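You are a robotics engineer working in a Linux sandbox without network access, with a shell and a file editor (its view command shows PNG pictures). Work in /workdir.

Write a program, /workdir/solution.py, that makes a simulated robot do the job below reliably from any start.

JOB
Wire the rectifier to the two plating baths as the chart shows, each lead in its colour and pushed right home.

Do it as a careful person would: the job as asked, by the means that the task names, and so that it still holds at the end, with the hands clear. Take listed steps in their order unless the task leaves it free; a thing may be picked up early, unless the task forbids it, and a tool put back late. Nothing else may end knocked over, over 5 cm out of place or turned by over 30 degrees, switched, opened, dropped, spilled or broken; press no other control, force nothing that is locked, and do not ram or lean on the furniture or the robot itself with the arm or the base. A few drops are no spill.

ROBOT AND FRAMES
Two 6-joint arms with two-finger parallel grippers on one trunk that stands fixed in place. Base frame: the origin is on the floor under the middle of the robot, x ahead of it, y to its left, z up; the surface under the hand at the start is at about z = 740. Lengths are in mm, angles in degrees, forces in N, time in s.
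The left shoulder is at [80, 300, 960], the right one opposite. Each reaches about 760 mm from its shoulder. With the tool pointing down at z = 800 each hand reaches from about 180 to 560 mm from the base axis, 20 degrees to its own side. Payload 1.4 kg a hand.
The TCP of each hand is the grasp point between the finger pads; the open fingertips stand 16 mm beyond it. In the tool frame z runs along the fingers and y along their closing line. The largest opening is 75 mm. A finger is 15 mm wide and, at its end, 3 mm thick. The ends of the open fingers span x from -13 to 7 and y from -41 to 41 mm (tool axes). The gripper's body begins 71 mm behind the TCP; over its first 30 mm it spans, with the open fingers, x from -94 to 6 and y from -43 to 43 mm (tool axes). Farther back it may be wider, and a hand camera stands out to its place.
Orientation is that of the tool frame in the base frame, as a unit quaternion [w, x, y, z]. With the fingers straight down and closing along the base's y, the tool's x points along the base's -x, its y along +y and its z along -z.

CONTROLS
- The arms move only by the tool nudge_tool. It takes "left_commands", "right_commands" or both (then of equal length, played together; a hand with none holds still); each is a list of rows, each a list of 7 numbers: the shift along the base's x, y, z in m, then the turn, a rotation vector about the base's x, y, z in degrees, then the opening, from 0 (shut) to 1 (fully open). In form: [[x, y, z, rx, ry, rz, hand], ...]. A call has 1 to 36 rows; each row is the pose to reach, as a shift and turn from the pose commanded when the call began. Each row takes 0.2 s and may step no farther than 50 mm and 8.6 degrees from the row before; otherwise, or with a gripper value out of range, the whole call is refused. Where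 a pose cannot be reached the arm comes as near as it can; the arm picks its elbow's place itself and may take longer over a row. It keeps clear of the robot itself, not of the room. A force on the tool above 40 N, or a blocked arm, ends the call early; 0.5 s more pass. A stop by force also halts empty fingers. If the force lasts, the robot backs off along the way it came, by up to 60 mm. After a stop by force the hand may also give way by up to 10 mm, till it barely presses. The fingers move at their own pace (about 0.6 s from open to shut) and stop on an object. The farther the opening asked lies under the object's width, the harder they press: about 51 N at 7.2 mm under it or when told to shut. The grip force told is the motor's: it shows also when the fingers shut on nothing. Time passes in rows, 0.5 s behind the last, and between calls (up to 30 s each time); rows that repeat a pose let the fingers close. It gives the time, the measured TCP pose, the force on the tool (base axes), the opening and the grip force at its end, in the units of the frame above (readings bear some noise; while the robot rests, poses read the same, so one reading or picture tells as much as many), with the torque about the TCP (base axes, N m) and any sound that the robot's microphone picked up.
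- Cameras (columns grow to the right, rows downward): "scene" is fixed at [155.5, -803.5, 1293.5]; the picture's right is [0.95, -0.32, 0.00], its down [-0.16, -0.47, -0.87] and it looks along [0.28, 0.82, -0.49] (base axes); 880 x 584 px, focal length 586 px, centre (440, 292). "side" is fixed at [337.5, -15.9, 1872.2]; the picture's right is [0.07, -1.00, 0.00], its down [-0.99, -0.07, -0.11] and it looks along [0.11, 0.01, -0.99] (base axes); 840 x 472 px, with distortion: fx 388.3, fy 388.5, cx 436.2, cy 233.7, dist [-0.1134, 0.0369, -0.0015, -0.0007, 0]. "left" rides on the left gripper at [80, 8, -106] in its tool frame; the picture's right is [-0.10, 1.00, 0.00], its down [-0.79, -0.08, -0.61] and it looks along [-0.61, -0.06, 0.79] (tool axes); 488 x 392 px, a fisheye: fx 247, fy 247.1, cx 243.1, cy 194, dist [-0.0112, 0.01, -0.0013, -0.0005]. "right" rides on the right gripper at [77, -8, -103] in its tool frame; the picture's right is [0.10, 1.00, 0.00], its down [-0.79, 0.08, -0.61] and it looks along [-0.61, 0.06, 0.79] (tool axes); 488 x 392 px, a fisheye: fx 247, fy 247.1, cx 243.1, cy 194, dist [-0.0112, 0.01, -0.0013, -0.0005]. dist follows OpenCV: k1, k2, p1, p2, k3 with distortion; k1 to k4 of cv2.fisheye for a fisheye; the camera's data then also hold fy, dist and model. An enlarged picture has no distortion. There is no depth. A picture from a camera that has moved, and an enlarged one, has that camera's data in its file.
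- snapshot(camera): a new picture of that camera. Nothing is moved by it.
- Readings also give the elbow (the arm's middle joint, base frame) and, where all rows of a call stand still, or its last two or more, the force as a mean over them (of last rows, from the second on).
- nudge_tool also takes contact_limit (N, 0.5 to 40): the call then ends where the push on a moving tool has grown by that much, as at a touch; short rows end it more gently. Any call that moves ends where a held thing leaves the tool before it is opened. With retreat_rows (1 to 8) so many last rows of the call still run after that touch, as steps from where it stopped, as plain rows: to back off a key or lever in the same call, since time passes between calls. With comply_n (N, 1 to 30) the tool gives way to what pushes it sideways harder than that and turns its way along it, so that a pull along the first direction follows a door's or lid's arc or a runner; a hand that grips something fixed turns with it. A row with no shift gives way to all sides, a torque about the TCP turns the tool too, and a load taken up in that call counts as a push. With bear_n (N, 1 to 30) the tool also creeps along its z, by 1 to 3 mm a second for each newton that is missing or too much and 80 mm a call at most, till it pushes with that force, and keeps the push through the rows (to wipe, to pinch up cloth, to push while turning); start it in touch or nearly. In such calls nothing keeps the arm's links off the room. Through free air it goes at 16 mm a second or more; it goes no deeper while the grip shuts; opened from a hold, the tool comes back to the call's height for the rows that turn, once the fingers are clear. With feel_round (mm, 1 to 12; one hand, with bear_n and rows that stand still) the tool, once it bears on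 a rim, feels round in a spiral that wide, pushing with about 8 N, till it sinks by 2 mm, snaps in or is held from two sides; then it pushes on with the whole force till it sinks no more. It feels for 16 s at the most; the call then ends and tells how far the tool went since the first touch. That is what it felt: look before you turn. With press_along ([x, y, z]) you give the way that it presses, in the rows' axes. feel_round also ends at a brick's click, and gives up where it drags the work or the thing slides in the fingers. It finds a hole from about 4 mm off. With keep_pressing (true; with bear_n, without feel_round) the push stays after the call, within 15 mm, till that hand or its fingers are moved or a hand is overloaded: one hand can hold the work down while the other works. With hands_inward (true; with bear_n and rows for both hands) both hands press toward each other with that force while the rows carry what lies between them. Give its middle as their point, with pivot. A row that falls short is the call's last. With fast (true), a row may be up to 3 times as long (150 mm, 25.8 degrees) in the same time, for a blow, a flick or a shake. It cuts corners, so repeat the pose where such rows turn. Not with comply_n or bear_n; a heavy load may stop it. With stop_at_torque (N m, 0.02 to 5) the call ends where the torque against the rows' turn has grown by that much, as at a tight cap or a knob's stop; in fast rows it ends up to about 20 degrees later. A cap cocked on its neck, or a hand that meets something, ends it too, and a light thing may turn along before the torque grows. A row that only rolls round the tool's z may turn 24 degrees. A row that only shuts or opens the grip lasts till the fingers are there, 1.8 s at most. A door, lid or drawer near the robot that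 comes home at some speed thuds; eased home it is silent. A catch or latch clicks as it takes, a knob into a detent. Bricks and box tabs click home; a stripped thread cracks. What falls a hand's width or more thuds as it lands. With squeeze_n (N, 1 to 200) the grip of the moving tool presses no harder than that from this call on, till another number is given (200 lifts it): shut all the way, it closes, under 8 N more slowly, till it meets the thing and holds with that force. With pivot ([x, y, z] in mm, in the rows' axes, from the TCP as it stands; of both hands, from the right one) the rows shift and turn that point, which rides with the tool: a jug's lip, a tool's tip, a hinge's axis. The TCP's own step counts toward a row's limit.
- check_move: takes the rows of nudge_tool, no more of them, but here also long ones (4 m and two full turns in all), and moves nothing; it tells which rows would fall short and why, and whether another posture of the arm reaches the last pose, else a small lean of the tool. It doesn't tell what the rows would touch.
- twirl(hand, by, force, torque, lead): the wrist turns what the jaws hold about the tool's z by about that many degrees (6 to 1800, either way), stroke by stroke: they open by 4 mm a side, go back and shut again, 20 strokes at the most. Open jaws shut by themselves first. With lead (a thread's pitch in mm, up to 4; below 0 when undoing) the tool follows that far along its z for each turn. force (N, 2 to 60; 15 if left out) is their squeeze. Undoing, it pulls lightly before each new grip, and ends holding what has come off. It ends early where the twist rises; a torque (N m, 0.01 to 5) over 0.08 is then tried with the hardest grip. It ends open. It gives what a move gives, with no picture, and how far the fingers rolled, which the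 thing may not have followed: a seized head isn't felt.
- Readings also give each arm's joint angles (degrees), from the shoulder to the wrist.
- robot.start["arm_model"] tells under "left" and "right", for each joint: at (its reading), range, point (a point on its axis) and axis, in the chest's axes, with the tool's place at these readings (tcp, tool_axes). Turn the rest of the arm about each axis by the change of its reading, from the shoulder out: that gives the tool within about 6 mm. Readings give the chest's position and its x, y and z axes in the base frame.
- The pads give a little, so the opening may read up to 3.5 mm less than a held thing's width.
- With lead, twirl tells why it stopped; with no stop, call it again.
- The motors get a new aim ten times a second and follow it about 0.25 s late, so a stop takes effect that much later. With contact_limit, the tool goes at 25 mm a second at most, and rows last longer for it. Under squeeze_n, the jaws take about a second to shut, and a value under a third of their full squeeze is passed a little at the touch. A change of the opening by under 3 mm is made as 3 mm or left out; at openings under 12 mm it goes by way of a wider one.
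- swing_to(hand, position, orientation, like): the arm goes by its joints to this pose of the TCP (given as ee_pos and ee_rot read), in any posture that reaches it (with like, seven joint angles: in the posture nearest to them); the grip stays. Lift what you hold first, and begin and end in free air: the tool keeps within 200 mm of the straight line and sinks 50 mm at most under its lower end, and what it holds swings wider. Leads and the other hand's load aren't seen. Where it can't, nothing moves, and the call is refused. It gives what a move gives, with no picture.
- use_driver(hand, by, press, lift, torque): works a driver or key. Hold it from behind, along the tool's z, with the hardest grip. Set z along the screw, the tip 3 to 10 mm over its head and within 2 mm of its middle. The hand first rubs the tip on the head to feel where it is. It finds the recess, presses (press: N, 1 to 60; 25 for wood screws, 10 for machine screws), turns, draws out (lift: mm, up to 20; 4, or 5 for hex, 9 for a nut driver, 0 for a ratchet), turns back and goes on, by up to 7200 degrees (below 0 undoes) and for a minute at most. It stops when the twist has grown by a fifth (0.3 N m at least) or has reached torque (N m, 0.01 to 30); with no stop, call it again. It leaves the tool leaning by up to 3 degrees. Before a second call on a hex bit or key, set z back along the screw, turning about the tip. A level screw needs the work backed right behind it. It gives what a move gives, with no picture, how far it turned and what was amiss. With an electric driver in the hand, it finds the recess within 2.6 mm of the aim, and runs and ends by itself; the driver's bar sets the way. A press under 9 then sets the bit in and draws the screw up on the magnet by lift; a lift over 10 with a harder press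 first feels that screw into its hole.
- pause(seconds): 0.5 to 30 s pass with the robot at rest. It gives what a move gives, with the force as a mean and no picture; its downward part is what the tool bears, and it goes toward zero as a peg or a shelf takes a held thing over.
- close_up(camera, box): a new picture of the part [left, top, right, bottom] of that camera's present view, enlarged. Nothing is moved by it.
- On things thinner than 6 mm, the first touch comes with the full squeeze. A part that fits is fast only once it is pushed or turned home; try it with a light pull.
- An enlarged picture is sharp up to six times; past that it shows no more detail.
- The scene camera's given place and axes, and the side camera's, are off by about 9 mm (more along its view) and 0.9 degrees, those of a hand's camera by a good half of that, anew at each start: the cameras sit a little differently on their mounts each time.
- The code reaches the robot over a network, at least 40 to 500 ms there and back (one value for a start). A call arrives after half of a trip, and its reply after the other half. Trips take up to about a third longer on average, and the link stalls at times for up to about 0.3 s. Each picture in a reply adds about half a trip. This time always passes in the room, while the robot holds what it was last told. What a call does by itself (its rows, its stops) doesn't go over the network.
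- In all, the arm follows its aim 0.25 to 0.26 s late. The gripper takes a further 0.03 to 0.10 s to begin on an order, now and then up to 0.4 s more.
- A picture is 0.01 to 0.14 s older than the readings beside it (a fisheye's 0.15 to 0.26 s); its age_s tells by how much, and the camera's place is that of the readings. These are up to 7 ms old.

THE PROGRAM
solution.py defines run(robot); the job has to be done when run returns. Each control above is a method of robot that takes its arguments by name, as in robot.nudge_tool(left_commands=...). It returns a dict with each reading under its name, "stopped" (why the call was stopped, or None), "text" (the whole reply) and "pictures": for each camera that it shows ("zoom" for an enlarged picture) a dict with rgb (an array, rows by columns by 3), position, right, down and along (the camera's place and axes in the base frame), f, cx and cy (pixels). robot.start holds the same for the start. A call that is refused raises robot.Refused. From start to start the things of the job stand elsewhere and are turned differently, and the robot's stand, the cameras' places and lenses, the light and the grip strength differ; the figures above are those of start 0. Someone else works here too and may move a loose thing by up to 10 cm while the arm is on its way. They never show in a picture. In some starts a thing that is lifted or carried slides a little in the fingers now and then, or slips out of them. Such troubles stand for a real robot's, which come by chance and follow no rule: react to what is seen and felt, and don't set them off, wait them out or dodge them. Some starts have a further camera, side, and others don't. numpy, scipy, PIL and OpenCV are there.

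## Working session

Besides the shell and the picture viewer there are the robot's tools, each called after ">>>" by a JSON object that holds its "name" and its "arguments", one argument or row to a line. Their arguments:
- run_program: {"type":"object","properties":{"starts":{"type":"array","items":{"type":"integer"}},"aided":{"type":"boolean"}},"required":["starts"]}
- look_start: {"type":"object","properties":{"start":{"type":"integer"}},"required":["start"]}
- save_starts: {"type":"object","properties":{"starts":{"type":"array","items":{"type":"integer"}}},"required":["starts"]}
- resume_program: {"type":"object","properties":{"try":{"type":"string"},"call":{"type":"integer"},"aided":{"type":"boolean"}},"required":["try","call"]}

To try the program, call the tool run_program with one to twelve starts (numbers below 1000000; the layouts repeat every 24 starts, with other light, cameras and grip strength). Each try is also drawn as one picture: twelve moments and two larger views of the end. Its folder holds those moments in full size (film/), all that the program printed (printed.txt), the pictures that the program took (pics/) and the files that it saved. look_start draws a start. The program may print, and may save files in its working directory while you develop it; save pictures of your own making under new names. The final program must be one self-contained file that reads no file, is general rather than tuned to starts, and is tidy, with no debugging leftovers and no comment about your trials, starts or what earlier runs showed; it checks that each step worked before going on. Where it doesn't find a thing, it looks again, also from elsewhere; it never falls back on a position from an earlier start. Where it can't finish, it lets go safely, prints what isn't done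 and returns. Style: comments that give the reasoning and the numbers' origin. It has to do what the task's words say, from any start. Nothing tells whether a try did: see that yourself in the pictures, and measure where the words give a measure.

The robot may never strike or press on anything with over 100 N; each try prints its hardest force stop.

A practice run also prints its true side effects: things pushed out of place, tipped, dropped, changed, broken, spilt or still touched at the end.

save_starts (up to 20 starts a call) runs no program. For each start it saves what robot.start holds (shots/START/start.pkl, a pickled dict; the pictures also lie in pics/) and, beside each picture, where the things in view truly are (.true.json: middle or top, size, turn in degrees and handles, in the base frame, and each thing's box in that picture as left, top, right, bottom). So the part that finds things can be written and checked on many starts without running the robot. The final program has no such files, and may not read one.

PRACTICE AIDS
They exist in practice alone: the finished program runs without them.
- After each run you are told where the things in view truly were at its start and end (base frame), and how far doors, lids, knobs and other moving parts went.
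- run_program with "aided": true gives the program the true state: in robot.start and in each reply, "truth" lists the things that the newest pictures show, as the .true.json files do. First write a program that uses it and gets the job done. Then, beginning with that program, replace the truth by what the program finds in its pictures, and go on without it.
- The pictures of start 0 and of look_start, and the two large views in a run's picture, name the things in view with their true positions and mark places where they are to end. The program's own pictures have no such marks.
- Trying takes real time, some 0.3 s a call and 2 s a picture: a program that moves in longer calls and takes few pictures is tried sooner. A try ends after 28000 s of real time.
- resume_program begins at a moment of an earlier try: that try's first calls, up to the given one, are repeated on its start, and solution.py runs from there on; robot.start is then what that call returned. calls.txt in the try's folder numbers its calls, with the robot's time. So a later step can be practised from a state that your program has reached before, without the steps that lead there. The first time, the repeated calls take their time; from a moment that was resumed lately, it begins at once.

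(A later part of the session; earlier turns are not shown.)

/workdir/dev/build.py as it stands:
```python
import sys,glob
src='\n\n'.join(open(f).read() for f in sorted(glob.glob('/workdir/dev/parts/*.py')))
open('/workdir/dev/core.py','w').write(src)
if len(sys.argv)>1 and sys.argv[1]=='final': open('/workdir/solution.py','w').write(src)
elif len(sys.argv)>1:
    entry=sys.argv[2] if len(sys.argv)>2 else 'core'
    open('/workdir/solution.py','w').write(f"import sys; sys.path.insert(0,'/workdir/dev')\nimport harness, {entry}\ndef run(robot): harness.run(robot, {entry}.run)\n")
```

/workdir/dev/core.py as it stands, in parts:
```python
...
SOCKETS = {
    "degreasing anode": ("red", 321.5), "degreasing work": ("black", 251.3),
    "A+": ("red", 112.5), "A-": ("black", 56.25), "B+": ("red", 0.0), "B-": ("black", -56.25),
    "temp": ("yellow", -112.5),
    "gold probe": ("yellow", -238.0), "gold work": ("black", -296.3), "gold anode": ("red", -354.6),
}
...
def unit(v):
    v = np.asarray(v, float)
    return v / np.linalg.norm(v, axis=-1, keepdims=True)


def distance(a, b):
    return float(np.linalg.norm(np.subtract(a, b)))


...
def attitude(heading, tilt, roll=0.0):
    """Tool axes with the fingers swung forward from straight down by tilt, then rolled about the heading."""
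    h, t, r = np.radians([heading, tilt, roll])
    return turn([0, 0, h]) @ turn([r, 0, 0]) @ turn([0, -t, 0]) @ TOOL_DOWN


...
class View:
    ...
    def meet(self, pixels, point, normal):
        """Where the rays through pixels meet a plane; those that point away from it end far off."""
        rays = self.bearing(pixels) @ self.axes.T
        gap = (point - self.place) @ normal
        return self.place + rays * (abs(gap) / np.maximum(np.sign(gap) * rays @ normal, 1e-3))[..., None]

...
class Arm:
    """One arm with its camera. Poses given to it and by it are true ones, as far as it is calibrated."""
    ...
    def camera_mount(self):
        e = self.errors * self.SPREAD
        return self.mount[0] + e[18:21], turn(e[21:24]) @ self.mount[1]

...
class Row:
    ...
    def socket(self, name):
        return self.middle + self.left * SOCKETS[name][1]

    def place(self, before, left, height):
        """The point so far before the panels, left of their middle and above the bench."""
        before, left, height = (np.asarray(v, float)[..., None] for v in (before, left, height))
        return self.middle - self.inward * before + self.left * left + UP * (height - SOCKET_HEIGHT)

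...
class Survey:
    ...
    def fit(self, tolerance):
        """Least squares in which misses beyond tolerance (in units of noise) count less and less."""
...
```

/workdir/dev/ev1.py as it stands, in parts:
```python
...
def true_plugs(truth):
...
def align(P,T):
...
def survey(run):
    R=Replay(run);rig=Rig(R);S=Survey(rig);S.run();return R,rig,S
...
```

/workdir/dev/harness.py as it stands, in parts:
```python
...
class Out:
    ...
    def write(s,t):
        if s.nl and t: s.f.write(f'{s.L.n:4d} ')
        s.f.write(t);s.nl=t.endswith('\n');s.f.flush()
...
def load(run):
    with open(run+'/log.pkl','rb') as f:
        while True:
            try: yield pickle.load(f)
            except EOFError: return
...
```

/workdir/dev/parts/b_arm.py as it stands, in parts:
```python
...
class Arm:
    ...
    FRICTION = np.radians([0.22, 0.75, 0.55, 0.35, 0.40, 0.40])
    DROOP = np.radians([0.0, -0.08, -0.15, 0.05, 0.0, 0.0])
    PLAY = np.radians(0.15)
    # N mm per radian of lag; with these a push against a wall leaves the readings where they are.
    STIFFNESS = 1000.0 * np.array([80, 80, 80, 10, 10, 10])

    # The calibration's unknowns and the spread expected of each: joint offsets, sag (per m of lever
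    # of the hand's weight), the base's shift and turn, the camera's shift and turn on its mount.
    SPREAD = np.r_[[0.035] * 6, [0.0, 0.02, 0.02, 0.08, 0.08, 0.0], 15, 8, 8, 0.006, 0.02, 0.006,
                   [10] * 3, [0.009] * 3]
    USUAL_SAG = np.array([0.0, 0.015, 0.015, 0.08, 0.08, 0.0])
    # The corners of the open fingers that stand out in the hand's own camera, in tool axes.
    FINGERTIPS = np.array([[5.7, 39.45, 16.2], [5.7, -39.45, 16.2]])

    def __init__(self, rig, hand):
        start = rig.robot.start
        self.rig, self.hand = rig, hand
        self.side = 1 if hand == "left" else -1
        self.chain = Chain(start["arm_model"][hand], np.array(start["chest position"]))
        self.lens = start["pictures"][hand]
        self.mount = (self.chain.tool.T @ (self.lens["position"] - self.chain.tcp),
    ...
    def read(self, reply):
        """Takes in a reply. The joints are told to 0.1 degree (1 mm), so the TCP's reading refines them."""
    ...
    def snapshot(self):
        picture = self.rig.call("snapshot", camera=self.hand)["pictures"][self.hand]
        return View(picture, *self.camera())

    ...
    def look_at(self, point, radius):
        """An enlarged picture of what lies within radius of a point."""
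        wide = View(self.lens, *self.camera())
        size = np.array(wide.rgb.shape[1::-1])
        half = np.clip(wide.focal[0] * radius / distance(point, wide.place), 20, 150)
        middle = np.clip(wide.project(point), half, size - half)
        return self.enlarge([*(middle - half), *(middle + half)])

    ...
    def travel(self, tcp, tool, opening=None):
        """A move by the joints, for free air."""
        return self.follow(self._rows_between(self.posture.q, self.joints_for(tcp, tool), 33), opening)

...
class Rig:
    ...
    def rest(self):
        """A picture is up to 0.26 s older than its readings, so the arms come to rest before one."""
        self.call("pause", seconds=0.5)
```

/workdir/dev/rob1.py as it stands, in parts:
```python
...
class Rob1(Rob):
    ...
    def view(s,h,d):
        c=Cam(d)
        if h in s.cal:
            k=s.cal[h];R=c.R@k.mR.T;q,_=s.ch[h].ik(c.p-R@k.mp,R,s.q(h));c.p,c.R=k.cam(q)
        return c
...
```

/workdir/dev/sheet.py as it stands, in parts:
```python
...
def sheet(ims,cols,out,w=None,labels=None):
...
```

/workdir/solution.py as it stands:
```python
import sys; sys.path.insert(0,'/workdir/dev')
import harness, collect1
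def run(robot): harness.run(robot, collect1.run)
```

View /workdir/v/a.png

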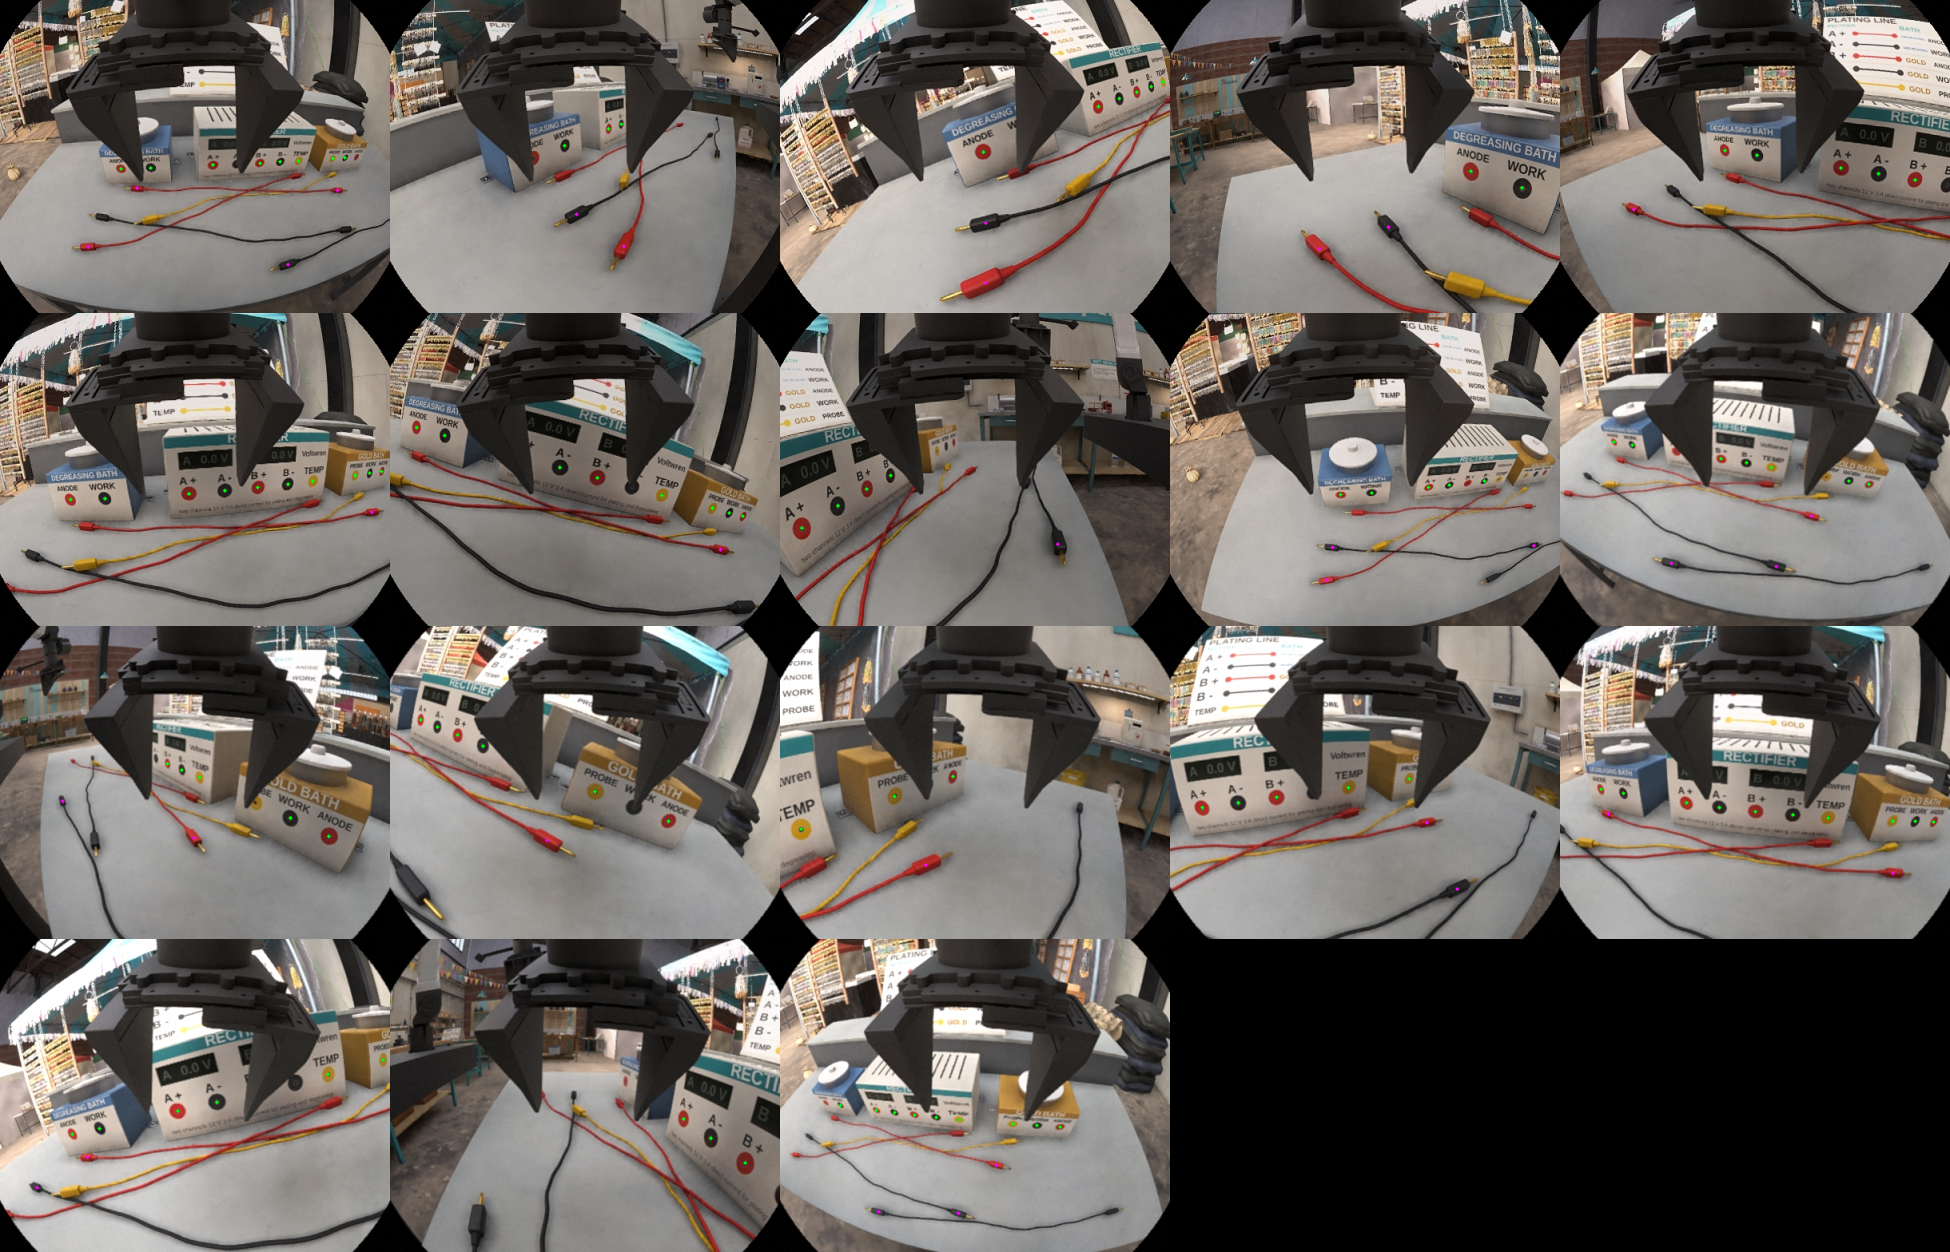

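>>> {"name": "run_program", "arguments": {
  "starts": [11,14,15,16,17,18,19,20,21,22,23],
  "aided": true
}}

```text
start 11: the program ran to its end; ended at 110 s after 67 calls; force stops 0; side effects: none; picture: runs/011_start11/film.png
truly, at the start (base frame, mm): red lead middle [379.0, 79.0, 743.0]; red plug middle [321.0, 324.0, 746.0], turned 99.0 degrees; red plug middle [443.0, -165.0, 746.0], turned -72.0 degrees; black lead middle [261.0, 40.0, 742.0]; black plug middle [240.0, 291.0, 746.0], turned 88.0 degrees; black plug middle [281.0, -211.0, 746.0], turned 77.0 degrees; yellow lead middle [440.0, -46.0, 743.0]; yellow plug middle [458.0, 199.0, 746.0], turned 116.0 degrees; yellow plug middle [426.0, -292.0, 746.0], turned -58.0 degrees; black lead middle [237.0, -178.0, 742.0]; black plug middle [225.0, 74.0, 746.0], turned 86.0 degrees; black plug middle [249.0, -430.0, 746.0], turned 75.0 degrees; red lead middle [416.0, -184.0, 743.0]; red plug middle [431.0, 62.0, 746.0], turned -81.0 degrees; red plug middle [389.0, -432.0, 746.0], turned 14.0 degrees
truly, at the end (base frame, mm): red lead middle [379.0, 79.0, 743.0]; red plug middle [321.0, 324.0, 746.0], turned 99.0 degrees; red plug middle [443.0, -165.0, 746.0], turned -72.0 degrees; black lead middle [261.0, 40.0, 742.0]; black plug middle [240.0, 291.0, 746.0], turned 88.0 degrees; black plug middle [281.0, -211.0, 746.0], turned 77.0 degrees; yellow lead middle [440.0, -46.0, 743.0]; yellow plug middle [458.0, 199.0, 746.0], turned 116.0 degrees; yellow plug middle [426.0, -292.0, 746.0], turned -58.0 degrees; black lead middle [237.0, -178.0, 742.0]; black plug middle [225.0, 74.0, 746.0], turned 86.0 degrees; black plug middle [249.0, -430.0, 746.0], turned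 75.0 degrees; red lead middle [416.0, -184.0, 743.0]; red plug middle [431.0, 62.0, 746.0], turned -81.0 degrees; red plug middle [389.0, -432.0, 746.0], turned 14.0 degrees

start 14: the program ran to its end; ended at 85 s after 67 calls; force stops 0; side effects: none; picture: runs/011_start14/film.png
truly, at the start (base frame, mm): red lead middle [425.0, 96.0, 742.0]; red plug middle [397.0, 346.0, 746.0], turned 93.0 degrees; red plug middle [468.0, -150.0, 746.0], turned 50.0 degrees; black lead middle [283.0, 44.0, 742.0]; black plug middle [289.0, 295.0, 746.0], turned 93.0 degrees; black plug middle [254.0, -207.0, 746.0], turned 78.0 degrees; yellow lead middle [438.0, -48.0, 743.0]; yellow plug middle [456.0, 194.0, 746.0], turned 125.0 degrees; yellow plug middle [426.0, -287.0, 746.0], turned -179.0 degrees; black lead middle [329.0, -60.0, 743.0]; black plug middle [385.0, 186.0, 746.0], turned 57.0 degrees; black plug middle [233.0, -291.0, 746.0], turned -111.0 degrees; red lead middle [303.0, -151.0, 742.0]; red plug middle [322.0, 100.0, 746.0], turned 88.0 degrees; red plug middle [285.0, -402.0, 746.0], turned 83.0 degrees
truly, at the end (base frame, mm): red lead middle [425.0, 96.0, 742.0]; red plug middle [397.0, 346.0, 746.0], turned 93.0 degrees; red plug middle [468.0, -150.0, 746.0], turned 50.0 degrees; black lead middle [283.0, 44.0, 742.0]; black plug middle [289.0, 295.0, 746.0], turned 93.0 degrees; black plug middle [254.0, -207.0, 746.0], turned 78.0 degrees; yellow lead middle [438.0, -48.0, 743.0]; yellow plug middle [456.0, 194.0, 746.0], turned 125.0 degrees; yellow plug middle [426.0, -287.0, 746.0], turned -179.0 degrees; black lead middle [329.0, -60.0, 743.0]; black plug middle [385.0, 186.0, 746.0], turned 57.0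 degrees; black plug middle [233.0, -291.0, 746.0], turned -111.0 degrees; red lead middle [303.0, -151.0, 742.0]; red plug middle [322.0, 100.0, 746.0], turned 88.0 degrees; red plug middle [285.0, -402.0, 746.0], turned 83.0 degrees

start 15: the program ran to its end; ended at 80 s after 67 calls; force stops 0; side effects: none; picture: runs/011_start15/film.png
truly, at the start (base frame, mm): red lead middle [452.0, 140.0, 743.0]; red plug middle [443.0, 392.0, 746.0], turned 82.0 degrees; red plug middle [466.0, -111.0, 746.0], turned -57.0 degrees; black lead middle [322.0, 129.0, 743.0]; black plug middle [321.0, 380.0, 746.0], turned 16.0 degrees; black plug middle [326.0, -121.0, 746.0], turned 154.0 degrees; yellow lead middle [434.0, 9.0, 742.0]; yellow plug middle [424.0, 261.0, 746.0], turned 72.0 degrees; yellow plug middle [460.0, -241.0, 746.0], turned 73.0 degrees; black lead middle [300.0, -35.0, 743.0]; black plug middle [312.0, 216.0, 746.0], turned -59.0 degrees; black plug middle [290.0, -286.0, 746.0], turned 7.0 degrees; red lead middle [464.0, 16.0, 743.0]; red plug middle [515.0, 260.0, 746.0], turned 138.0 degrees; red plug middle [423.0, -227.0, 746.0], turned 12.0 degrees
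truly, at the end (base frame, mm): red lead middle [452.0, 140.0, 743.0]; red plug middle [443.0, 392.0, 746.0], turned 82.0 degrees; red plug middle [466.0, -111.0, 746.0], turned -57.0 degrees; black lead middle [322.0, 129.0, 743.0]; black plug middle [321.0, 380.0, 746.0], turned 16.0 degrees; black plug middle [326.0, -121.0, 746.0], turned 154.0 degrees; yellow lead middle [434.0, 9.0, 742.0]; yellow plug middle [424.0, 261.0, 746.0], turned 72.0 degrees; yellow plug middle [460.0, -241.0, 746.0], turned 73.0 degrees; black lead middle [300.0, -35.0, 743.0]; black plug middle [312.0, 216.0, 746.0], turned -59.0 degrees; black plug middle [290.0, -286.0, 746.0], turned 7.0 degrees; red lead middle [464.0, 16.0, 743.0]; red plug middle [515.0, 260.0, 746.0], turned 138.0 degrees; red plug middle [423.0, -227.0, 746.0], turned 12.0 degrees

start 16: the program ran to its end; ended at 88 s after 67 calls; force stops 0; side effects: none; picture: runs/011_start16/film.png
truly, at the start (base frame, mm): red lead middle [403.0, 27.0, 742.0]; red plug middle [388.0, 279.0, 746.0], turned 101.0 degrees; red plug middle [419.0, -224.0, 746.0], turned 72.0 degrees; black lead middle [307.0, -61.0, 742.0]; black plug middle [329.0, 189.0, 746.0], turned -10.0 degrees; black plug middle [278.0, -311.0, 746.0], turned 46.0 degrees; yellow lead middle [434.0, -214.0, 742.0]; yellow plug middle [452.0, 38.0, 746.0], turned 79.0 degrees; yellow plug middle [416.0, -465.0, 746.0], turned 91.0 degrees; black lead middle [231.0, -59.0, 742.0]; black plug middle [233.0, 193.0, 746.0], turned 83.0 degrees; black plug middle [229.0, -311.0, 746.0], turned 71.0 degrees; red lead middle [315.0, -209.0, 743.0]; red plug middle [313.0, 43.0, 746.0], turned -85.0 degrees; red plug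 middle [312.0, -461.0, 746.0], turned 78.0 degrees
truly, at the end (base frame, mm): red lead middle [403.0, 27.0, 742.0]; red plug middle [388.0, 279.0, 746.0], turned 101.0 degrees; red plug middle [419.0, -224.0, 746.0], turned 72.0 degrees; black lead middle [307.0, -61.0, 742.0]; black plug middle [329.0, 189.0, 746.0], turned -10.0 degrees; black plug middle [278.0, -311.0, 746.0], turned 46.0 degrees; yellow lead middle [434.0, -214.0, 742.0]; yellow plug middle [452.0, 38.0, 746.0], turned 79.0 degrees; yellow plug middle [416.0, -465.0, 746.0], turned 91.0 degrees; black lead middle [231.0, -59.0, 742.0]; black plug middle [233.0, 193.0, 746.0], turned 83.0 degrees; black plug middle [229.0, -311.0, 746.0], turned 71.0 degrees; red lead middle [315.0, -209.0, 743.0]; red plug middle [313.0, 43.0, 746.0], turned -85.0 degrees; red plug middle [312.0, -461.0, 746.0], turned 78.0 degrees

start 17: the program ran to its end; ended at 79 s after 67 calls; force stops 0; side effects: none; picture: runs/011_start17/film.png
truly, at the start (base frame, mm): red lead middle [449.0, 17.0, 742.0]; red plug middle [451.0, 269.0, 746.0], turned 97.0 degrees; red plug middle [447.0, -235.0, 746.0], turned 68.0 degrees; black lead middle [322.0, -73.0, 742.0]; black plug middle [319.0, 179.0, 746.0], turned 84.0 degrees; black plug middle [324.0, -325.0, 746.0], turned 72.0 degrees; yellow lead middle [495.0, -257.0, 742.0]; yellow plug middle [512.0, -6.0, 746.0], turned 79.0 degrees; yellow plug middle [478.0, -509.0, 746.0], turned 91.0 degrees; black lead middle [286.0, -248.0, 742.0]; black plug middle [275.0, 3.0, 746.0], turned 86.0 degrees; black plug middle [297.0, -500.0, 746.0], turned 74.0 degrees; red lead middle [371.0, -202.0, 742.0]; red plug middle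 [371.0, 50.0, 746.0], turned 98.0 degrees; red plug middle [372.0, -454.0, 746.0], turned 69.0 degrees
truly, at the end (base frame, mm): red lead middle [449.0, 17.0, 742.0]; red plug middle [451.0, 269.0, 746.0], turned 97.0 degrees; red plug middle [447.0, -235.0, 746.0], turned 68.0 degrees; black lead middle [322.0, -73.0, 742.0]; black plug middle [319.0, 179.0, 746.0], turned 84.0 degrees; black plug middle [324.0, -325.0, 746.0], turned 72.0 degrees; yellow lead middle [495.0, -257.0, 742.0]; yellow plug middle [512.0, -6.0, 746.0], turned 79.0 degrees; yellow plug middle [478.0, -509.0, 746.0], turned 91.0 degrees; black lead middle [286.0, -248.0, 742.0]; black plug middle [275.0, 3.0, 746.0], turned 86.0 degrees; black plug middle [297.0, -500.0, 746.0], turned 74.0 degrees; red lead middle [371.0, -202.0, 742.0]; red plug middle [371.0, 50.0, 746.0], turned 98.0 degrees; red plug middle [372.0, -454.0, 746.0], turned 69.0 degrees

start 18: the program ran to its end; ended at 81 s after 67 calls; force stops 0; side effects: none; picture: runs/011_start18/film.png
truly, at the start (base frame, mm): red lead middle [424.0, 33.0, 744.0]; red plug middle [451.0, 277.0, 746.0], turned 57.0 degrees; red plug middle [407.0, -206.0, 750.0], turned 169.0 degrees; black lead middle [369.0, 46.0, 742.0]; black plug middle [352.0, 297.0, 746.0], turned 85.0 degrees; black plug middle [386.0, -206.0, 746.0], turned 78.0 degrees; yellow lead middle [431.0, -196.0, 742.0]; yellow plug middle [432.0, 56.0, 746.0], turned 53.0 degrees; yellow plug middle [448.0, -447.0, 746.0], turned 96.0 degrees; black lead middle [307.0, -184.0, 742.0]; black plug middle [323.0, 67.0, 746.0], turned 80.0 degrees; black plug middle [291.0, -435.0, 746.0], turned 68.0 degrees; red lead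 middle [434.0, -152.0, 743.0]; red plug middle [486.0, 91.0, 746.0], turned 164.0 degrees; red plug middle [387.0, -394.0, 746.0], turned 74.0 degrees
truly, at the end (base frame, mm): red lead middle [424.0, 33.0, 744.0]; red plug middle [451.0, 277.0, 746.0], turned 57.0 degrees; red plug middle [407.0, -206.0, 750.0], turned 169.0 degrees; black lead middle [369.0, 46.0, 742.0]; black plug middle [352.0, 297.0, 746.0], turned 85.0 degrees; black plug middle [386.0, -206.0, 746.0], turned 78.0 degrees; yellow lead middle [431.0, -196.0, 742.0]; yellow plug middle [432.0, 56.0, 746.0], turned 53.0 degrees; yellow plug middle [448.0, -447.0, 746.0], turned 96.0 degrees; black lead middle [307.0, -184.0, 742.0]; black plug middle [323.0, 67.0, 746.0], turned 80.0 degrees; black plug middle [291.0, -435.0, 746.0], turned 68.0 degrees; red lead middle [434.0, -152.0, 743.0]; red plug middle [486.0, 91.0, 746.0], turned 164.0 degrees; red plug middle [387.0, -394.0, 746.0], turned 74.0 degrees

start 19: the program ran to its end; ended at 105 s after 67 calls; force stops 0; side effects: none; picture: runs/011_start19/film.png
truly, at the start (base frame, mm): red lead middle [428.0, 61.0, 742.0]; red plug middle [423.0, 313.0, 746.0], turned 90.0 degrees; red plug middle [404.0, -189.0, 746.0], turned 60.0 degrees; black lead middle [280.0, 42.0, 742.0]; black plug middle [276.0, 293.0, 746.0], turned 85.0 degrees; black plug middle [284.0, -210.0, 746.0], turned 73.0 degrees; yellow lead middle [444.0, -46.0, 742.0]; yellow plug middle [472.0, 205.0, 746.0], turned 65.0 degrees; yellow plug middle [444.0, -297.0, 746.0], turned 98.0 degrees; black lead middle [254.0, -51.0, 742.0]; black plug middle [243.0, 201.0, 746.0], turned 86.0 degrees; black plug middle [264.0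, -302.0, 746.0], turned 74.0 degrees; red lead middle [398.0, -128.0, 742.0]; red plug middle [423.0, 123.0, 746.0], turned 79.0 degrees; red plug middle [375.0, -379.0, 746.0], turned 85.0 degrees
truly, at the end (base frame, mm): red lead middle [428.0, 61.0, 742.0]; red plug middle [423.0, 313.0, 746.0], turned 90.0 degrees; red plug middle [404.0, -189.0, 746.0], turned 60.0 degrees; black lead middle [280.0, 42.0, 742.0]; black plug middle [276.0, 293.0, 746.0], turned 85.0 degrees; black plug middle [284.0, -210.0, 746.0], turned 73.0 degrees; yellow lead middle [444.0, -46.0, 742.0]; yellow plug middle [472.0, 205.0, 746.0], turned 65.0 degrees; yellow plug middle [444.0, -297.0, 746.0], turned 98.0 degrees; black lead middle [254.0, -51.0, 742.0]; black plug middle [243.0, 201.0, 746.0], turned 86.0 degrees; black plug middle [264.0, -302.0, 746.0], turned 74.0 degrees; red lead middle [398.0, -128.0, 742.0]; red plug middle [423.0, 123.0, 746.0], turned 79.0 degrees; red plug middle [375.0, -379.0, 746.0], turned 85.0 degrees

start 20: the program ran to its end; ended at 95 s after 67 calls; force stops 0; side effects: none; picture: runs/011_start20/film.png
truly, at the start (base frame, mm): red lead middle [411.0, 117.0, 743.0]; red plug middle [405.0, 368.0, 746.0], turned 62.0 degrees; red plug middle [420.0, -135.0, 746.0], turned -88.0 degrees; black lead middle [253.0, -21.0, 742.0]; black plug middle [239.0, 229.0, 746.0], turned 58.0 degrees; black plug middle [298.0, -267.0, 746.0], turned 56.0 degrees; yellow lead middle [356.0, 8.0, 742.0]; yellow plug middle [365.0, 260.0, 746.0], turned 91.0 degrees; yellow plug middle [321.0, -242.0, 746.0], turned 76.0 degrees; black lead middle [257.0, -119.0, 743.0]; black plug middle [268.0, 132.0, 746.0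], turned 42.0 degrees; black plug middle [246.0, -369.0, 746.0], turned -159.0 degrees; red lead middle [389.0, -131.0, 742.0]; red plug middle [445.0, 114.0, 746.0], turned -108.0 degrees; red plug middle [332.0, -376.0, 746.0], turned 14.0 degrees
truly, at the end (base frame, mm): red lead middle [411.0, 117.0, 743.0]; red plug middle [405.0, 368.0, 746.0], turned 62.0 degrees; red plug middle [420.0, -135.0, 746.0], turned -88.0 degrees; black lead middle [253.0, -21.0, 742.0]; black plug middle [239.0, 229.0, 746.0], turned 58.0 degrees; black plug middle [298.0, -267.0, 746.0], turned 56.0 degrees; yellow lead middle [356.0, 8.0, 742.0]; yellow plug middle [365.0, 260.0, 746.0], turned 91.0 degrees; yellow plug middle [321.0, -242.0, 746.0], turned 76.0 degrees; black lead middle [257.0, -119.0, 743.0]; black plug middle [268.0, 132.0, 746.0], turned 42.0 degrees; black plug middle [246.0, -369.0, 746.0], turned -159.0 degrees; red lead middle [389.0, -131.0, 742.0]; red plug middle [445.0, 114.0, 746.0], turned -108.0 degrees; red plug middle [332.0, -376.0, 746.0], turned 14.0 degrees

start 21: the program ran to its end; ended at 93 s after 67 calls; force stops 0; side effects: none; picture: runs/011_start21/film.png
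truly, at the start (base frame, mm): red lead middle [400.0, 64.0, 742.0]; red plug middle [349.0, 310.0, 746.0], turned 110.0 degrees; red plug middle [450.0, -183.0, 746.0], turned 80.0 degrees; black lead middle [277.0, -30.0, 742.0]; black plug middle [294.0, 221.0, 746.0], turned 53.0 degrees; black plug middle [260.0, -282.0, 746.0], turned 65.0 degrees; yellow lead middle [401.0, -172.0, 742.0]; yellow plug middle [383.0, 79.0, 746.0], turned 87.0 degrees; yellow plug middle [420.0, -424.0, 746.0], turned 99.0 degrees; black lead middle [321.0, -30.0, 742.0]; black plug middle [335.0, 214.0, 746.0], turned 141.0 degrees; black plug middle [293.0, -277.0, 746.0], turned 33.0 degrees; red lead middle [343.0, -135.0, 743.0]; red plug middle [300.0, 110.0, 746.0], turned -41.0 degrees; red plug middle [359.0, -385.0, 746.0], turned 60.0 degrees
truly, at the end (base frame, mm): red lead middle [400.0, 64.0, 742.0]; red plug middle [349.0, 310.0, 746.0], turned 110.0 degrees; red plug middle [450.0, -183.0, 746.0], turned 80.0 degrees; black lead middle [277.0, -30.0, 742.0]; black plug middle [294.0, 221.0, 746.0], turned 53.0 degrees; black plug middle [260.0, -282.0, 746.0], turned 65.0 degrees; yellow lead middle [401.0, -172.0, 742.0]; yellow plug middle [383.0, 79.0, 746.0], turned 87.0 degrees; yellow plug middle [420.0, -424.0, 746.0], turned 99.0 degrees; black lead middle [321.0, -30.0, 742.0]; black plug middle [335.0, 214.0, 746.0], turned 141.0 degrees; black plug middle [293.0, -277.0, 746.0], turned 33.0 degrees; red lead middle [343.0, -135.0, 743.0]; red plug middle [300.0, 110.0, 746.0], turned -41.0 degrees; red plug middle [359.0, -385.0, 746.0], turned 60.0 degrees

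start 22: the program ran to its end; ended at 89 s after 67 calls; force stops 0; side effects: none; picture: runs/011_start22/film.png
truly, at the start (base frame, mm): red lead middle [440.0, 135.0, 742.0]; red plug middle [481.0, 384.0, 746.0], turned 68.0 degrees; red plug middle [389.0, -112.0, 746.0], turned 69.0 degrees; black lead middle [262.0, 76.0, 742.0]; black plug middle [233.0, 327.0, 746.0], turned 90.0 degrees; black plug middle [291.0, -174.0, 746.0], turned 79.0 degrees; yellow lead middle [419.0, -75.0, 742.0]; yellow plug middle [467.0, 172.0, 746.0], turned 21.0 degrees; yellow plug middle [368.0, -321.0, 746.0], turned 103.0 degrees; black lead middle [241.0, -59.0, 742.0]; black plug middle [236.0, 193.0, 746.0], turned 85.0 degrees; black plug middle [246.0, -311.0, 746.0], turned 73.0 degrees; red lead middle [362.0, 3.0, 743.0]; red plug middle [311.0, 249.0, 746.0], turned 66.0 degrees; red plug middle [409.0, -245.0, 746.0], turned -79.0 degrees
truly, at the end (base frame, mm): red lead middle [440.0, 135.0, 742.0]; red plug middle [481.0, 384.0, 746.0], turned 68.0 degrees; red plug middle [389.0, -112.0, 746.0], turned 69.0 degrees; black lead middle [262.0, 76.0, 742.0]; black plug middle [233.0, 327.0, 746.0], turned 90.0 degrees; black plug middle [291.0, -174.0, 746.0], turned 79.0 degrees; yellow lead middle [419.0, -75.0, 742.0]; yellow plug middle [467.0, 172.0, 746.0], turned 21.0 degrees; yellow plug middle [368.0, -321.0, 746.0], turned 103.0 degrees; black lead middle [241.0, -59.0, 742.0]; black plug middle [236.0, 193.0, 746.0], turned 85.0 degrees; black plug middle [246.0, -311.0, 746.0], turned 73.0 degrees; red lead middle [362.0, 3.0, 743.0]; red plug middle [311.0, 249.0, 746.0], turned 66.0 degrees; red plug middle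 [409.0, -245.0, 746.0], turned -79.0 degrees

start 23: the program ran to its end; ended at 86 s after 67 calls; force stops 0; side effects: none; picture: runs/011_start23/film.png
truly, at the start (base frame, mm): red lead middle [419.0, 48.0, 742.0]; red plug middle [386.0, 296.0, 746.0], turned -63.0 degrees; red plug middle [457.0, -199.0, 746.0], turned -4.0 degrees; black lead middle [252.0, -27.0, 742.0]; black plug middle [229.0, 224.0, 746.0], turned 5.0 degrees; black plug middle [273.0, -278.0, 746.0], turned 161.0 degrees; yellow lead middle [409.0, -159.0, 743.0]; yellow plug middle [446.0, 86.0, 746.0], turned 87.0 degrees; yellow plug middle [379.0, -405.0, 746.0], turned 95.0 degrees; black lead middle [290.0, -230.0, 743.0]; black plug middle [244.0, 18.0, 746.0], turned -79.0 degrees; black plug middle [334.0, -478.0, 746.0], turned 95.0 degrees; red lead middle [325.0, -99.0, 742.0]; red plug middle [326.0, 153.0, 746.0], turned 92.0 degrees; red plug middle [324.0, -351.0, 746.0], turned 67.0 degrees
truly, at the end (base frame, mm): red lead middle [419.0, 48.0, 742.0]; red plug middle [386.0, 296.0, 746.0], turned -63.0 degrees; red plug middle [457.0, -199.0, 746.0], turned -4.0 degrees; black lead middle [252.0, -27.0, 742.0]; black plug middle [229.0, 224.0, 746.0], turned 5.0 degrees; black plug middle [273.0, -278.0, 746.0], turned 161.0 degrees; yellow lead middle [409.0, -159.0, 743.0]; yellow plug middle [446.0, 86.0, 746.0], turned 87.0 degrees; yellow plug middle [379.0, -405.0, 746.0], turned 95.0 degrees; black lead middle [290.0, -230.0, 743.0]; black plug middle [244.0, 18.0, 746.0], turned -79.0 degrees; black plug middle [334.0, -478.0, 746.0], turned 95.0 degrees; red lead middle [325.0, -99.0, 742.0]; red plug middle [326.0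, 153.0, 746.0], turned 92.0 degrees; red plug middle [324.0, -351.0, 746.0], turned 67.0 degrees
```

```bash
cd /workdir && rm -rf runs/010_start11; mkdir -p D; for i in $(seq 0 23); do ln -sfn ../$(ls -d runs/0{09,10,11}_start$i 2>/dev/null) D/$i; done; (python3 dev/ev1.py $(seq -f D/%g 0 11) > /tmp/a.txt &  python3 dev/ev1.py $(seq -f D/%g 12 23) > /tmp/b.txt; wait); cat /tmp/a.txt /tmp/b.txt | cut -d' ' -f1- | sed 's/  */ /g' | rev | cut -d' ' -f4- | rev; du -sh runs; df -h . | tail -1
```

```text
1.4G	runs
/dev/vda        252G  3.0G   79G   4% /bash: rev: command not found
bash: rev: command not found
```

```bash
cd /workdir && cat /tmp/a.txt /tmp/b.txt | awk '{NF-=3; print}'
```

```text
D/0 [543.99 -0.44 0.31] miss [0.41 0.95 2.56] tips 0.9 plugs 11 10 (540.4-0.6j) 0.03 10 [0.49 0.59]
D/1 [493.75 46.36 -0.2 ] miss [0.45 1.05 2.27] tips 2.3 plugs 10 10 (490.4+50j) 0.0 10 [0.84 0.78]
D/2 [541.08 -44.15 0.53] miss [0.43 0.95 2.42] tips 1.8 plugs 10 10 (540.4-50.4j) -0.05 10 [0.36 1.23]
D/3 [495.24 5.16 1.08] miss [0.42 1.01 2.08] tips 2.1 plugs 9 9 (490.6-0.1j) 0.06 10 [0.26 0.62]
D/4 [486.71 49.61 0.19] miss [0.39 0.8 1.74] tips 1.3 plugs 9 9 (490.9+50.1j) 0.05 10 [0.46 0.92]
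D/5 [544.5 2.04 0.35] miss [0.43 0.84 1.61] tips 1.6 plugs 9 9 (540.4+0j) 0.08 10 [0.47 0.61]
D/6 [497.89 1.87 0.67] miss [0.53 1.12 2.25] tips 2.3 plugs 10 10 (490.1+0.1j) 0.04 10 [0.83 0.94]
D/7 [544.67 -47.03 0.3 ] miss [0.38 0.97 1.76] tips 1.8 plugs 10 10 (540.7-50.1j) 0.03 10 [0.28 0.76]
D/8 [480.89 50.2 0.48] miss [0.53 1.24 4.15] tips 1.8 plugs 9 9 (490.7+49.8j) -0.01 10 [0.51 0.64]
D/9 [499.45 12.23 1.17] miss [0.51 1.32 2.42] tips 2.2 plugs 8 8 (490.5-0.1j) 0.1 10 [0.56 0.77]
D/10 [536.69 -61.14 -1.07] miss [0.48 1.17 2.86] tips 0.9 plugs 6 6 (540.1-50.7j) -0.01 10 [0.88 1. ]
D/11 [491.12 -7.79 -0.71] miss [0.52 1.02 2.82] tips 1.6 plugs 8 8 (490.5-0.1j) 0.04 10 [0.89 1.55]
D/12 [557.44 6.38 0.58] miss [0.41 1.18 1.99] tips 1.4 plugs 9 9 (540.4+0.5j) 0.08 10 [0.41 1.5 ]
D/13 [481.74 7.13 0.91] miss [0.65 1.4 4.64] tips 1.6 plugs 8 8 (489.8+1.5j) 0.11 10 [0.67 1.51]
D/14 [491.63 5.81 0.77] miss [0.46 0.95 6.42] tips 1.3 plugs 12 10 (490.8-0.1j) 0.01 10 [0.43 0.76]
D/15 [544.73 98.44 -0.17] miss [0.44 1.02 1.95] tips 1.7 plugs 10 10 (540.6+100.1j) -0.02 10 [0.38 0.63]
D/16 [500.67 -48.52 -0.02] miss [0.5 1.03 3.84] tips 1.4 plugs 8 8 (490.1-50.2j) 0.04 10 [0.66 1.53]
D/17 [538.94 -94.32 0.46] miss [0.52 1.04 1.95] tips 0.8 plugs 8 8 (540.7-100.3j) -0.04 10 [0.44 0.85]
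D/18 [552.56 -53.28 -0.31] miss [0.5 0.98 6.44] tips 0.8 plugs 8 7 (540.3-49.4j) -0.01 10 [0.38 1.59]
D/19 [491.16 51.49 0.26] miss [0.56 1.06 1.59] tips 1.3 plugs 10 10 (490.7+50.6j) 0.04 10 [0.52 1.24]
D/20 [475.01 -4.59 -0.64] miss [0.58 1.41 2.68] tips 2.5 plugs 9 9 (490.5+0j) 0.02 10 [0.51 0.76]
D/21 [493.3 -47.33 0.25] miss [0.42 1.21 1.98] tips 2.0 plugs 10 10 (490.6-50.2j) 0.03 10 [0.7 1.3]
D/22 [494.61 49.26 -0.31] miss [0.48 0.89 2.4 ] tips 2.4 plugs 7 7 (490.3+50.3j) 0.08 10 [1.27 0.52]
D/23 [494.15 -56.84 -0.23] miss [0.41 0.87 1.85] tips 1.8 plugs 10 10 (490.5-49.8j) -0.02 10 [0.65 1.11]
```

```bash
cd /workdir && cat > /tmp/s.py <<'E'
import sys;sys.path.insert(0,'/workdir/dev')
from ev1 import *;import core
from multiprocessing import Pool
def cost(S):
    m=S.fit(2);return np.sum(4*np.log1p(m**2/4))+sum(a.errors@a.errors for a in S.rig.arms)
def one(i):
    R,rig,S=survey(f'D/{i}');c0=cost(S);E=[a.errors*a.SPREAD for a in rig.arms];out=[]
    res={n:[] for n in SOCKETS}
    for s in S.shots:
        for n,p in s.marks.items():
            if n in SOCKETS and distance(s.view.place,S.row.socket(n))<380: res[n].append((s.view.meet(p,S.row.middle,S.row.inward)-S.row.socket(n))[1:])
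    tr=[(unit(Arm.FINGERTIPS-a.camera_mount()[0])@a.camera_mount()[1]-S.fingertips[a])[:,:2].ravel()*247 for a in rig.arms]
    F=Arm.FINGERTIPS.copy()
    for d in(np.array([[0,.3,0],[0,-.3,0]]),np.array([[.4,0,.3]]*2)):
        c=[]
        for sg in(-1,1): Arm.FINGERTIPS=F+sg*d;c.append(cost(S)-c0)
        out.append(c)
    Arm.FINGERTIPS=F;c=[]
    for sg in(-1,1): core.SOCKET_HEIGHT=45.5+sg;c.append(cost(S)-c0)
    core.SOCKET_HEIGHT=45.5;out.append(c)
    return E,out,res,tr
with Pool(2) as p: O=p.map(one,range(24))
E=np.concatenate([o[0] for o in O]);np.set_printoptions(precision=3)
print(E.mean(0));print(E.std(0));C=np.sum([o[1] for o in O],0);print(C,(C[:,0]-C[:,1])/(2*C.sum(1)))
for n in SOCKETS: r=np.array(sum([o[2][n] for o in O],[]));print(n,np.median(r,0),r.std(0))
print(np.mean([o[3] for o in O],0),np.std([o[3] for o in O],0))
E
OMP_NUM_THREADS=1 python3 /tmp/s.py
```

```text
[-0.004  0.012 -0.006 -0.006 -0.005 -0.002  0.     0.005  0.    -0.042  0.029  0.     0.004 -0.     3.452 -0.001 -0.012  0.     1.138 -0.503 -1.138 -0.    -0.003 -0.003]
[0.009 0.006 0.007 0.045 0.024 0.042 0.    0.008 0.012 0.012 0.025 0.    5.857 2.289 1.853 0.002 0.006 0.    4.744 3.113 6.297 0.007 0.006 0.006]
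[[129.523 -15.773]
 [ 73.096 -42.487]
 [ 31.358  42.461]] [ 0.639  1.888 -0.075]
degreasing anode [0.076 0.087] [0.312 0.238]
degreasing work [-0.159  0.004] [0.391 0.335]
A+ [-0.032  0.033] [0.303 0.269]
A- [0.06  0.073] [0.22  0.236]
B+ [0.032 0.079] [0.199 0.218]
B- [0.028 0.067] [0.226 0.236]
temp [0.1   0.054] [0.233 0.308]
gold probe [ 0.112 -0.04 ] [0.333 0.383]
gold work [-0.028  0.059] [0.387 0.289]
gold anode [-0.094  0.059] [0.356 0.215]
[[-0.154  0.139  0.166  0.008]
 [-0.562  0.218 -0.003 -0.034]] [[0.091 0.152 0.115 0.113]
 [0.174 0.182 0.085 0.1  ]]
```

```bash
cd /workdir && python3 - <<'E'
p='/workdir/dev/parts/b_arm.py';s=open(p).read()
s=s.replace("[[5.7, 39.45, 16.2], [5.7, -39.45, 16.2]]","[[7.0, 39.65, 16.0], [7.0, -39.65, 16.0]]")
s=s.replace("""np.r_[[0.035] * 6, [0.0, 0.02, 0.02, 0.08, 0.08, 0.0], 15, 8, 8, 0.006, 0.02, 0.006,
                   [10] * 3, [0.009] * 3]""","""np.r_[[0.02] * 3, [0.045] * 3, [0.0, 0.02, 0.02, 0.06, 0.06, 0.0], [12, 8, 8], [0.006, 0.02, 0.006],
                   [8] * 3, [0.009] * 3]""")
s=s.replace("[0.0, 0.015, 0.015, 0.08, 0.08, 0.0]","[0.0, 0.02, 0.015, 0.04, 0.11, 0.0]")
open(p,'w').write(s)
E
python3 dev/build.py; cat > dev/cache.py <<'E'
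import sys;sys.path.insert(0,'/workdir/dev')
from ev1 import *
from multiprocessing import Pool
def one(i):
    R,rig,S=survey(f'D/{i}');row=S.row
    T=true_plugs(R.start['truth']);r,t=align(S.plugs,T)
    f=lambda p:np.array([(z:=(complex(*p[:2])-t)/r).real,z.imag,p[2]])
    T=[(c,f(p),unit(f(p+d)-f(p)),k) for c,p,d,k in T]
    for a in rig.arms: a.travel(row.place(200,250*a.side,290),attitude(0,10))
    rig.rest();V=[]
    for a in rig.arms:
        V.append(a.snapshot())
        for y in(130,400): V.append(a.look_at(row.place(140,y*a.side,0),175))
    pickle.dump((row.numbers,[a.errors for a in rig.arms],V,T),open(f'D/{i}/ov.pkl','wb'))
if __name__=='__main__':
    with Pool(2) as p: p.map(one,range(24))
E
OMP_NUM_THREADS=1 python3 dev/cache.py; cat > /tmp/s.py <<'E'
import sys;sys.path.insert(0,'/workdir/dev')
from ev1 import *
row,E,V,T=pickle.load(open('D/10/ov.pkl','rb'))
for v in V: print(v.focal,v.centre,v.rgb.shape)
sheet([v.rgb[::-1,::-1,::-1] for v in V],3,'v/a.png')
E
python3 /tmp/s.py
```

```text
[247.  247.1] [243.1 194. ] (392, 488, 3)
[375.6 375.6] [417.1 480.5] (488, 488, 3)
[349.4 349.4] [ 12.8 487.8] (488, 488, 3)
[247.  247.1] [243.1 194. ] (392, 488, 3)
[381. 381.] [ 65.4 484.2] (488, 488, 3)
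[353.6 353.6] [468.5 487.8] (488, 488, 3)
```

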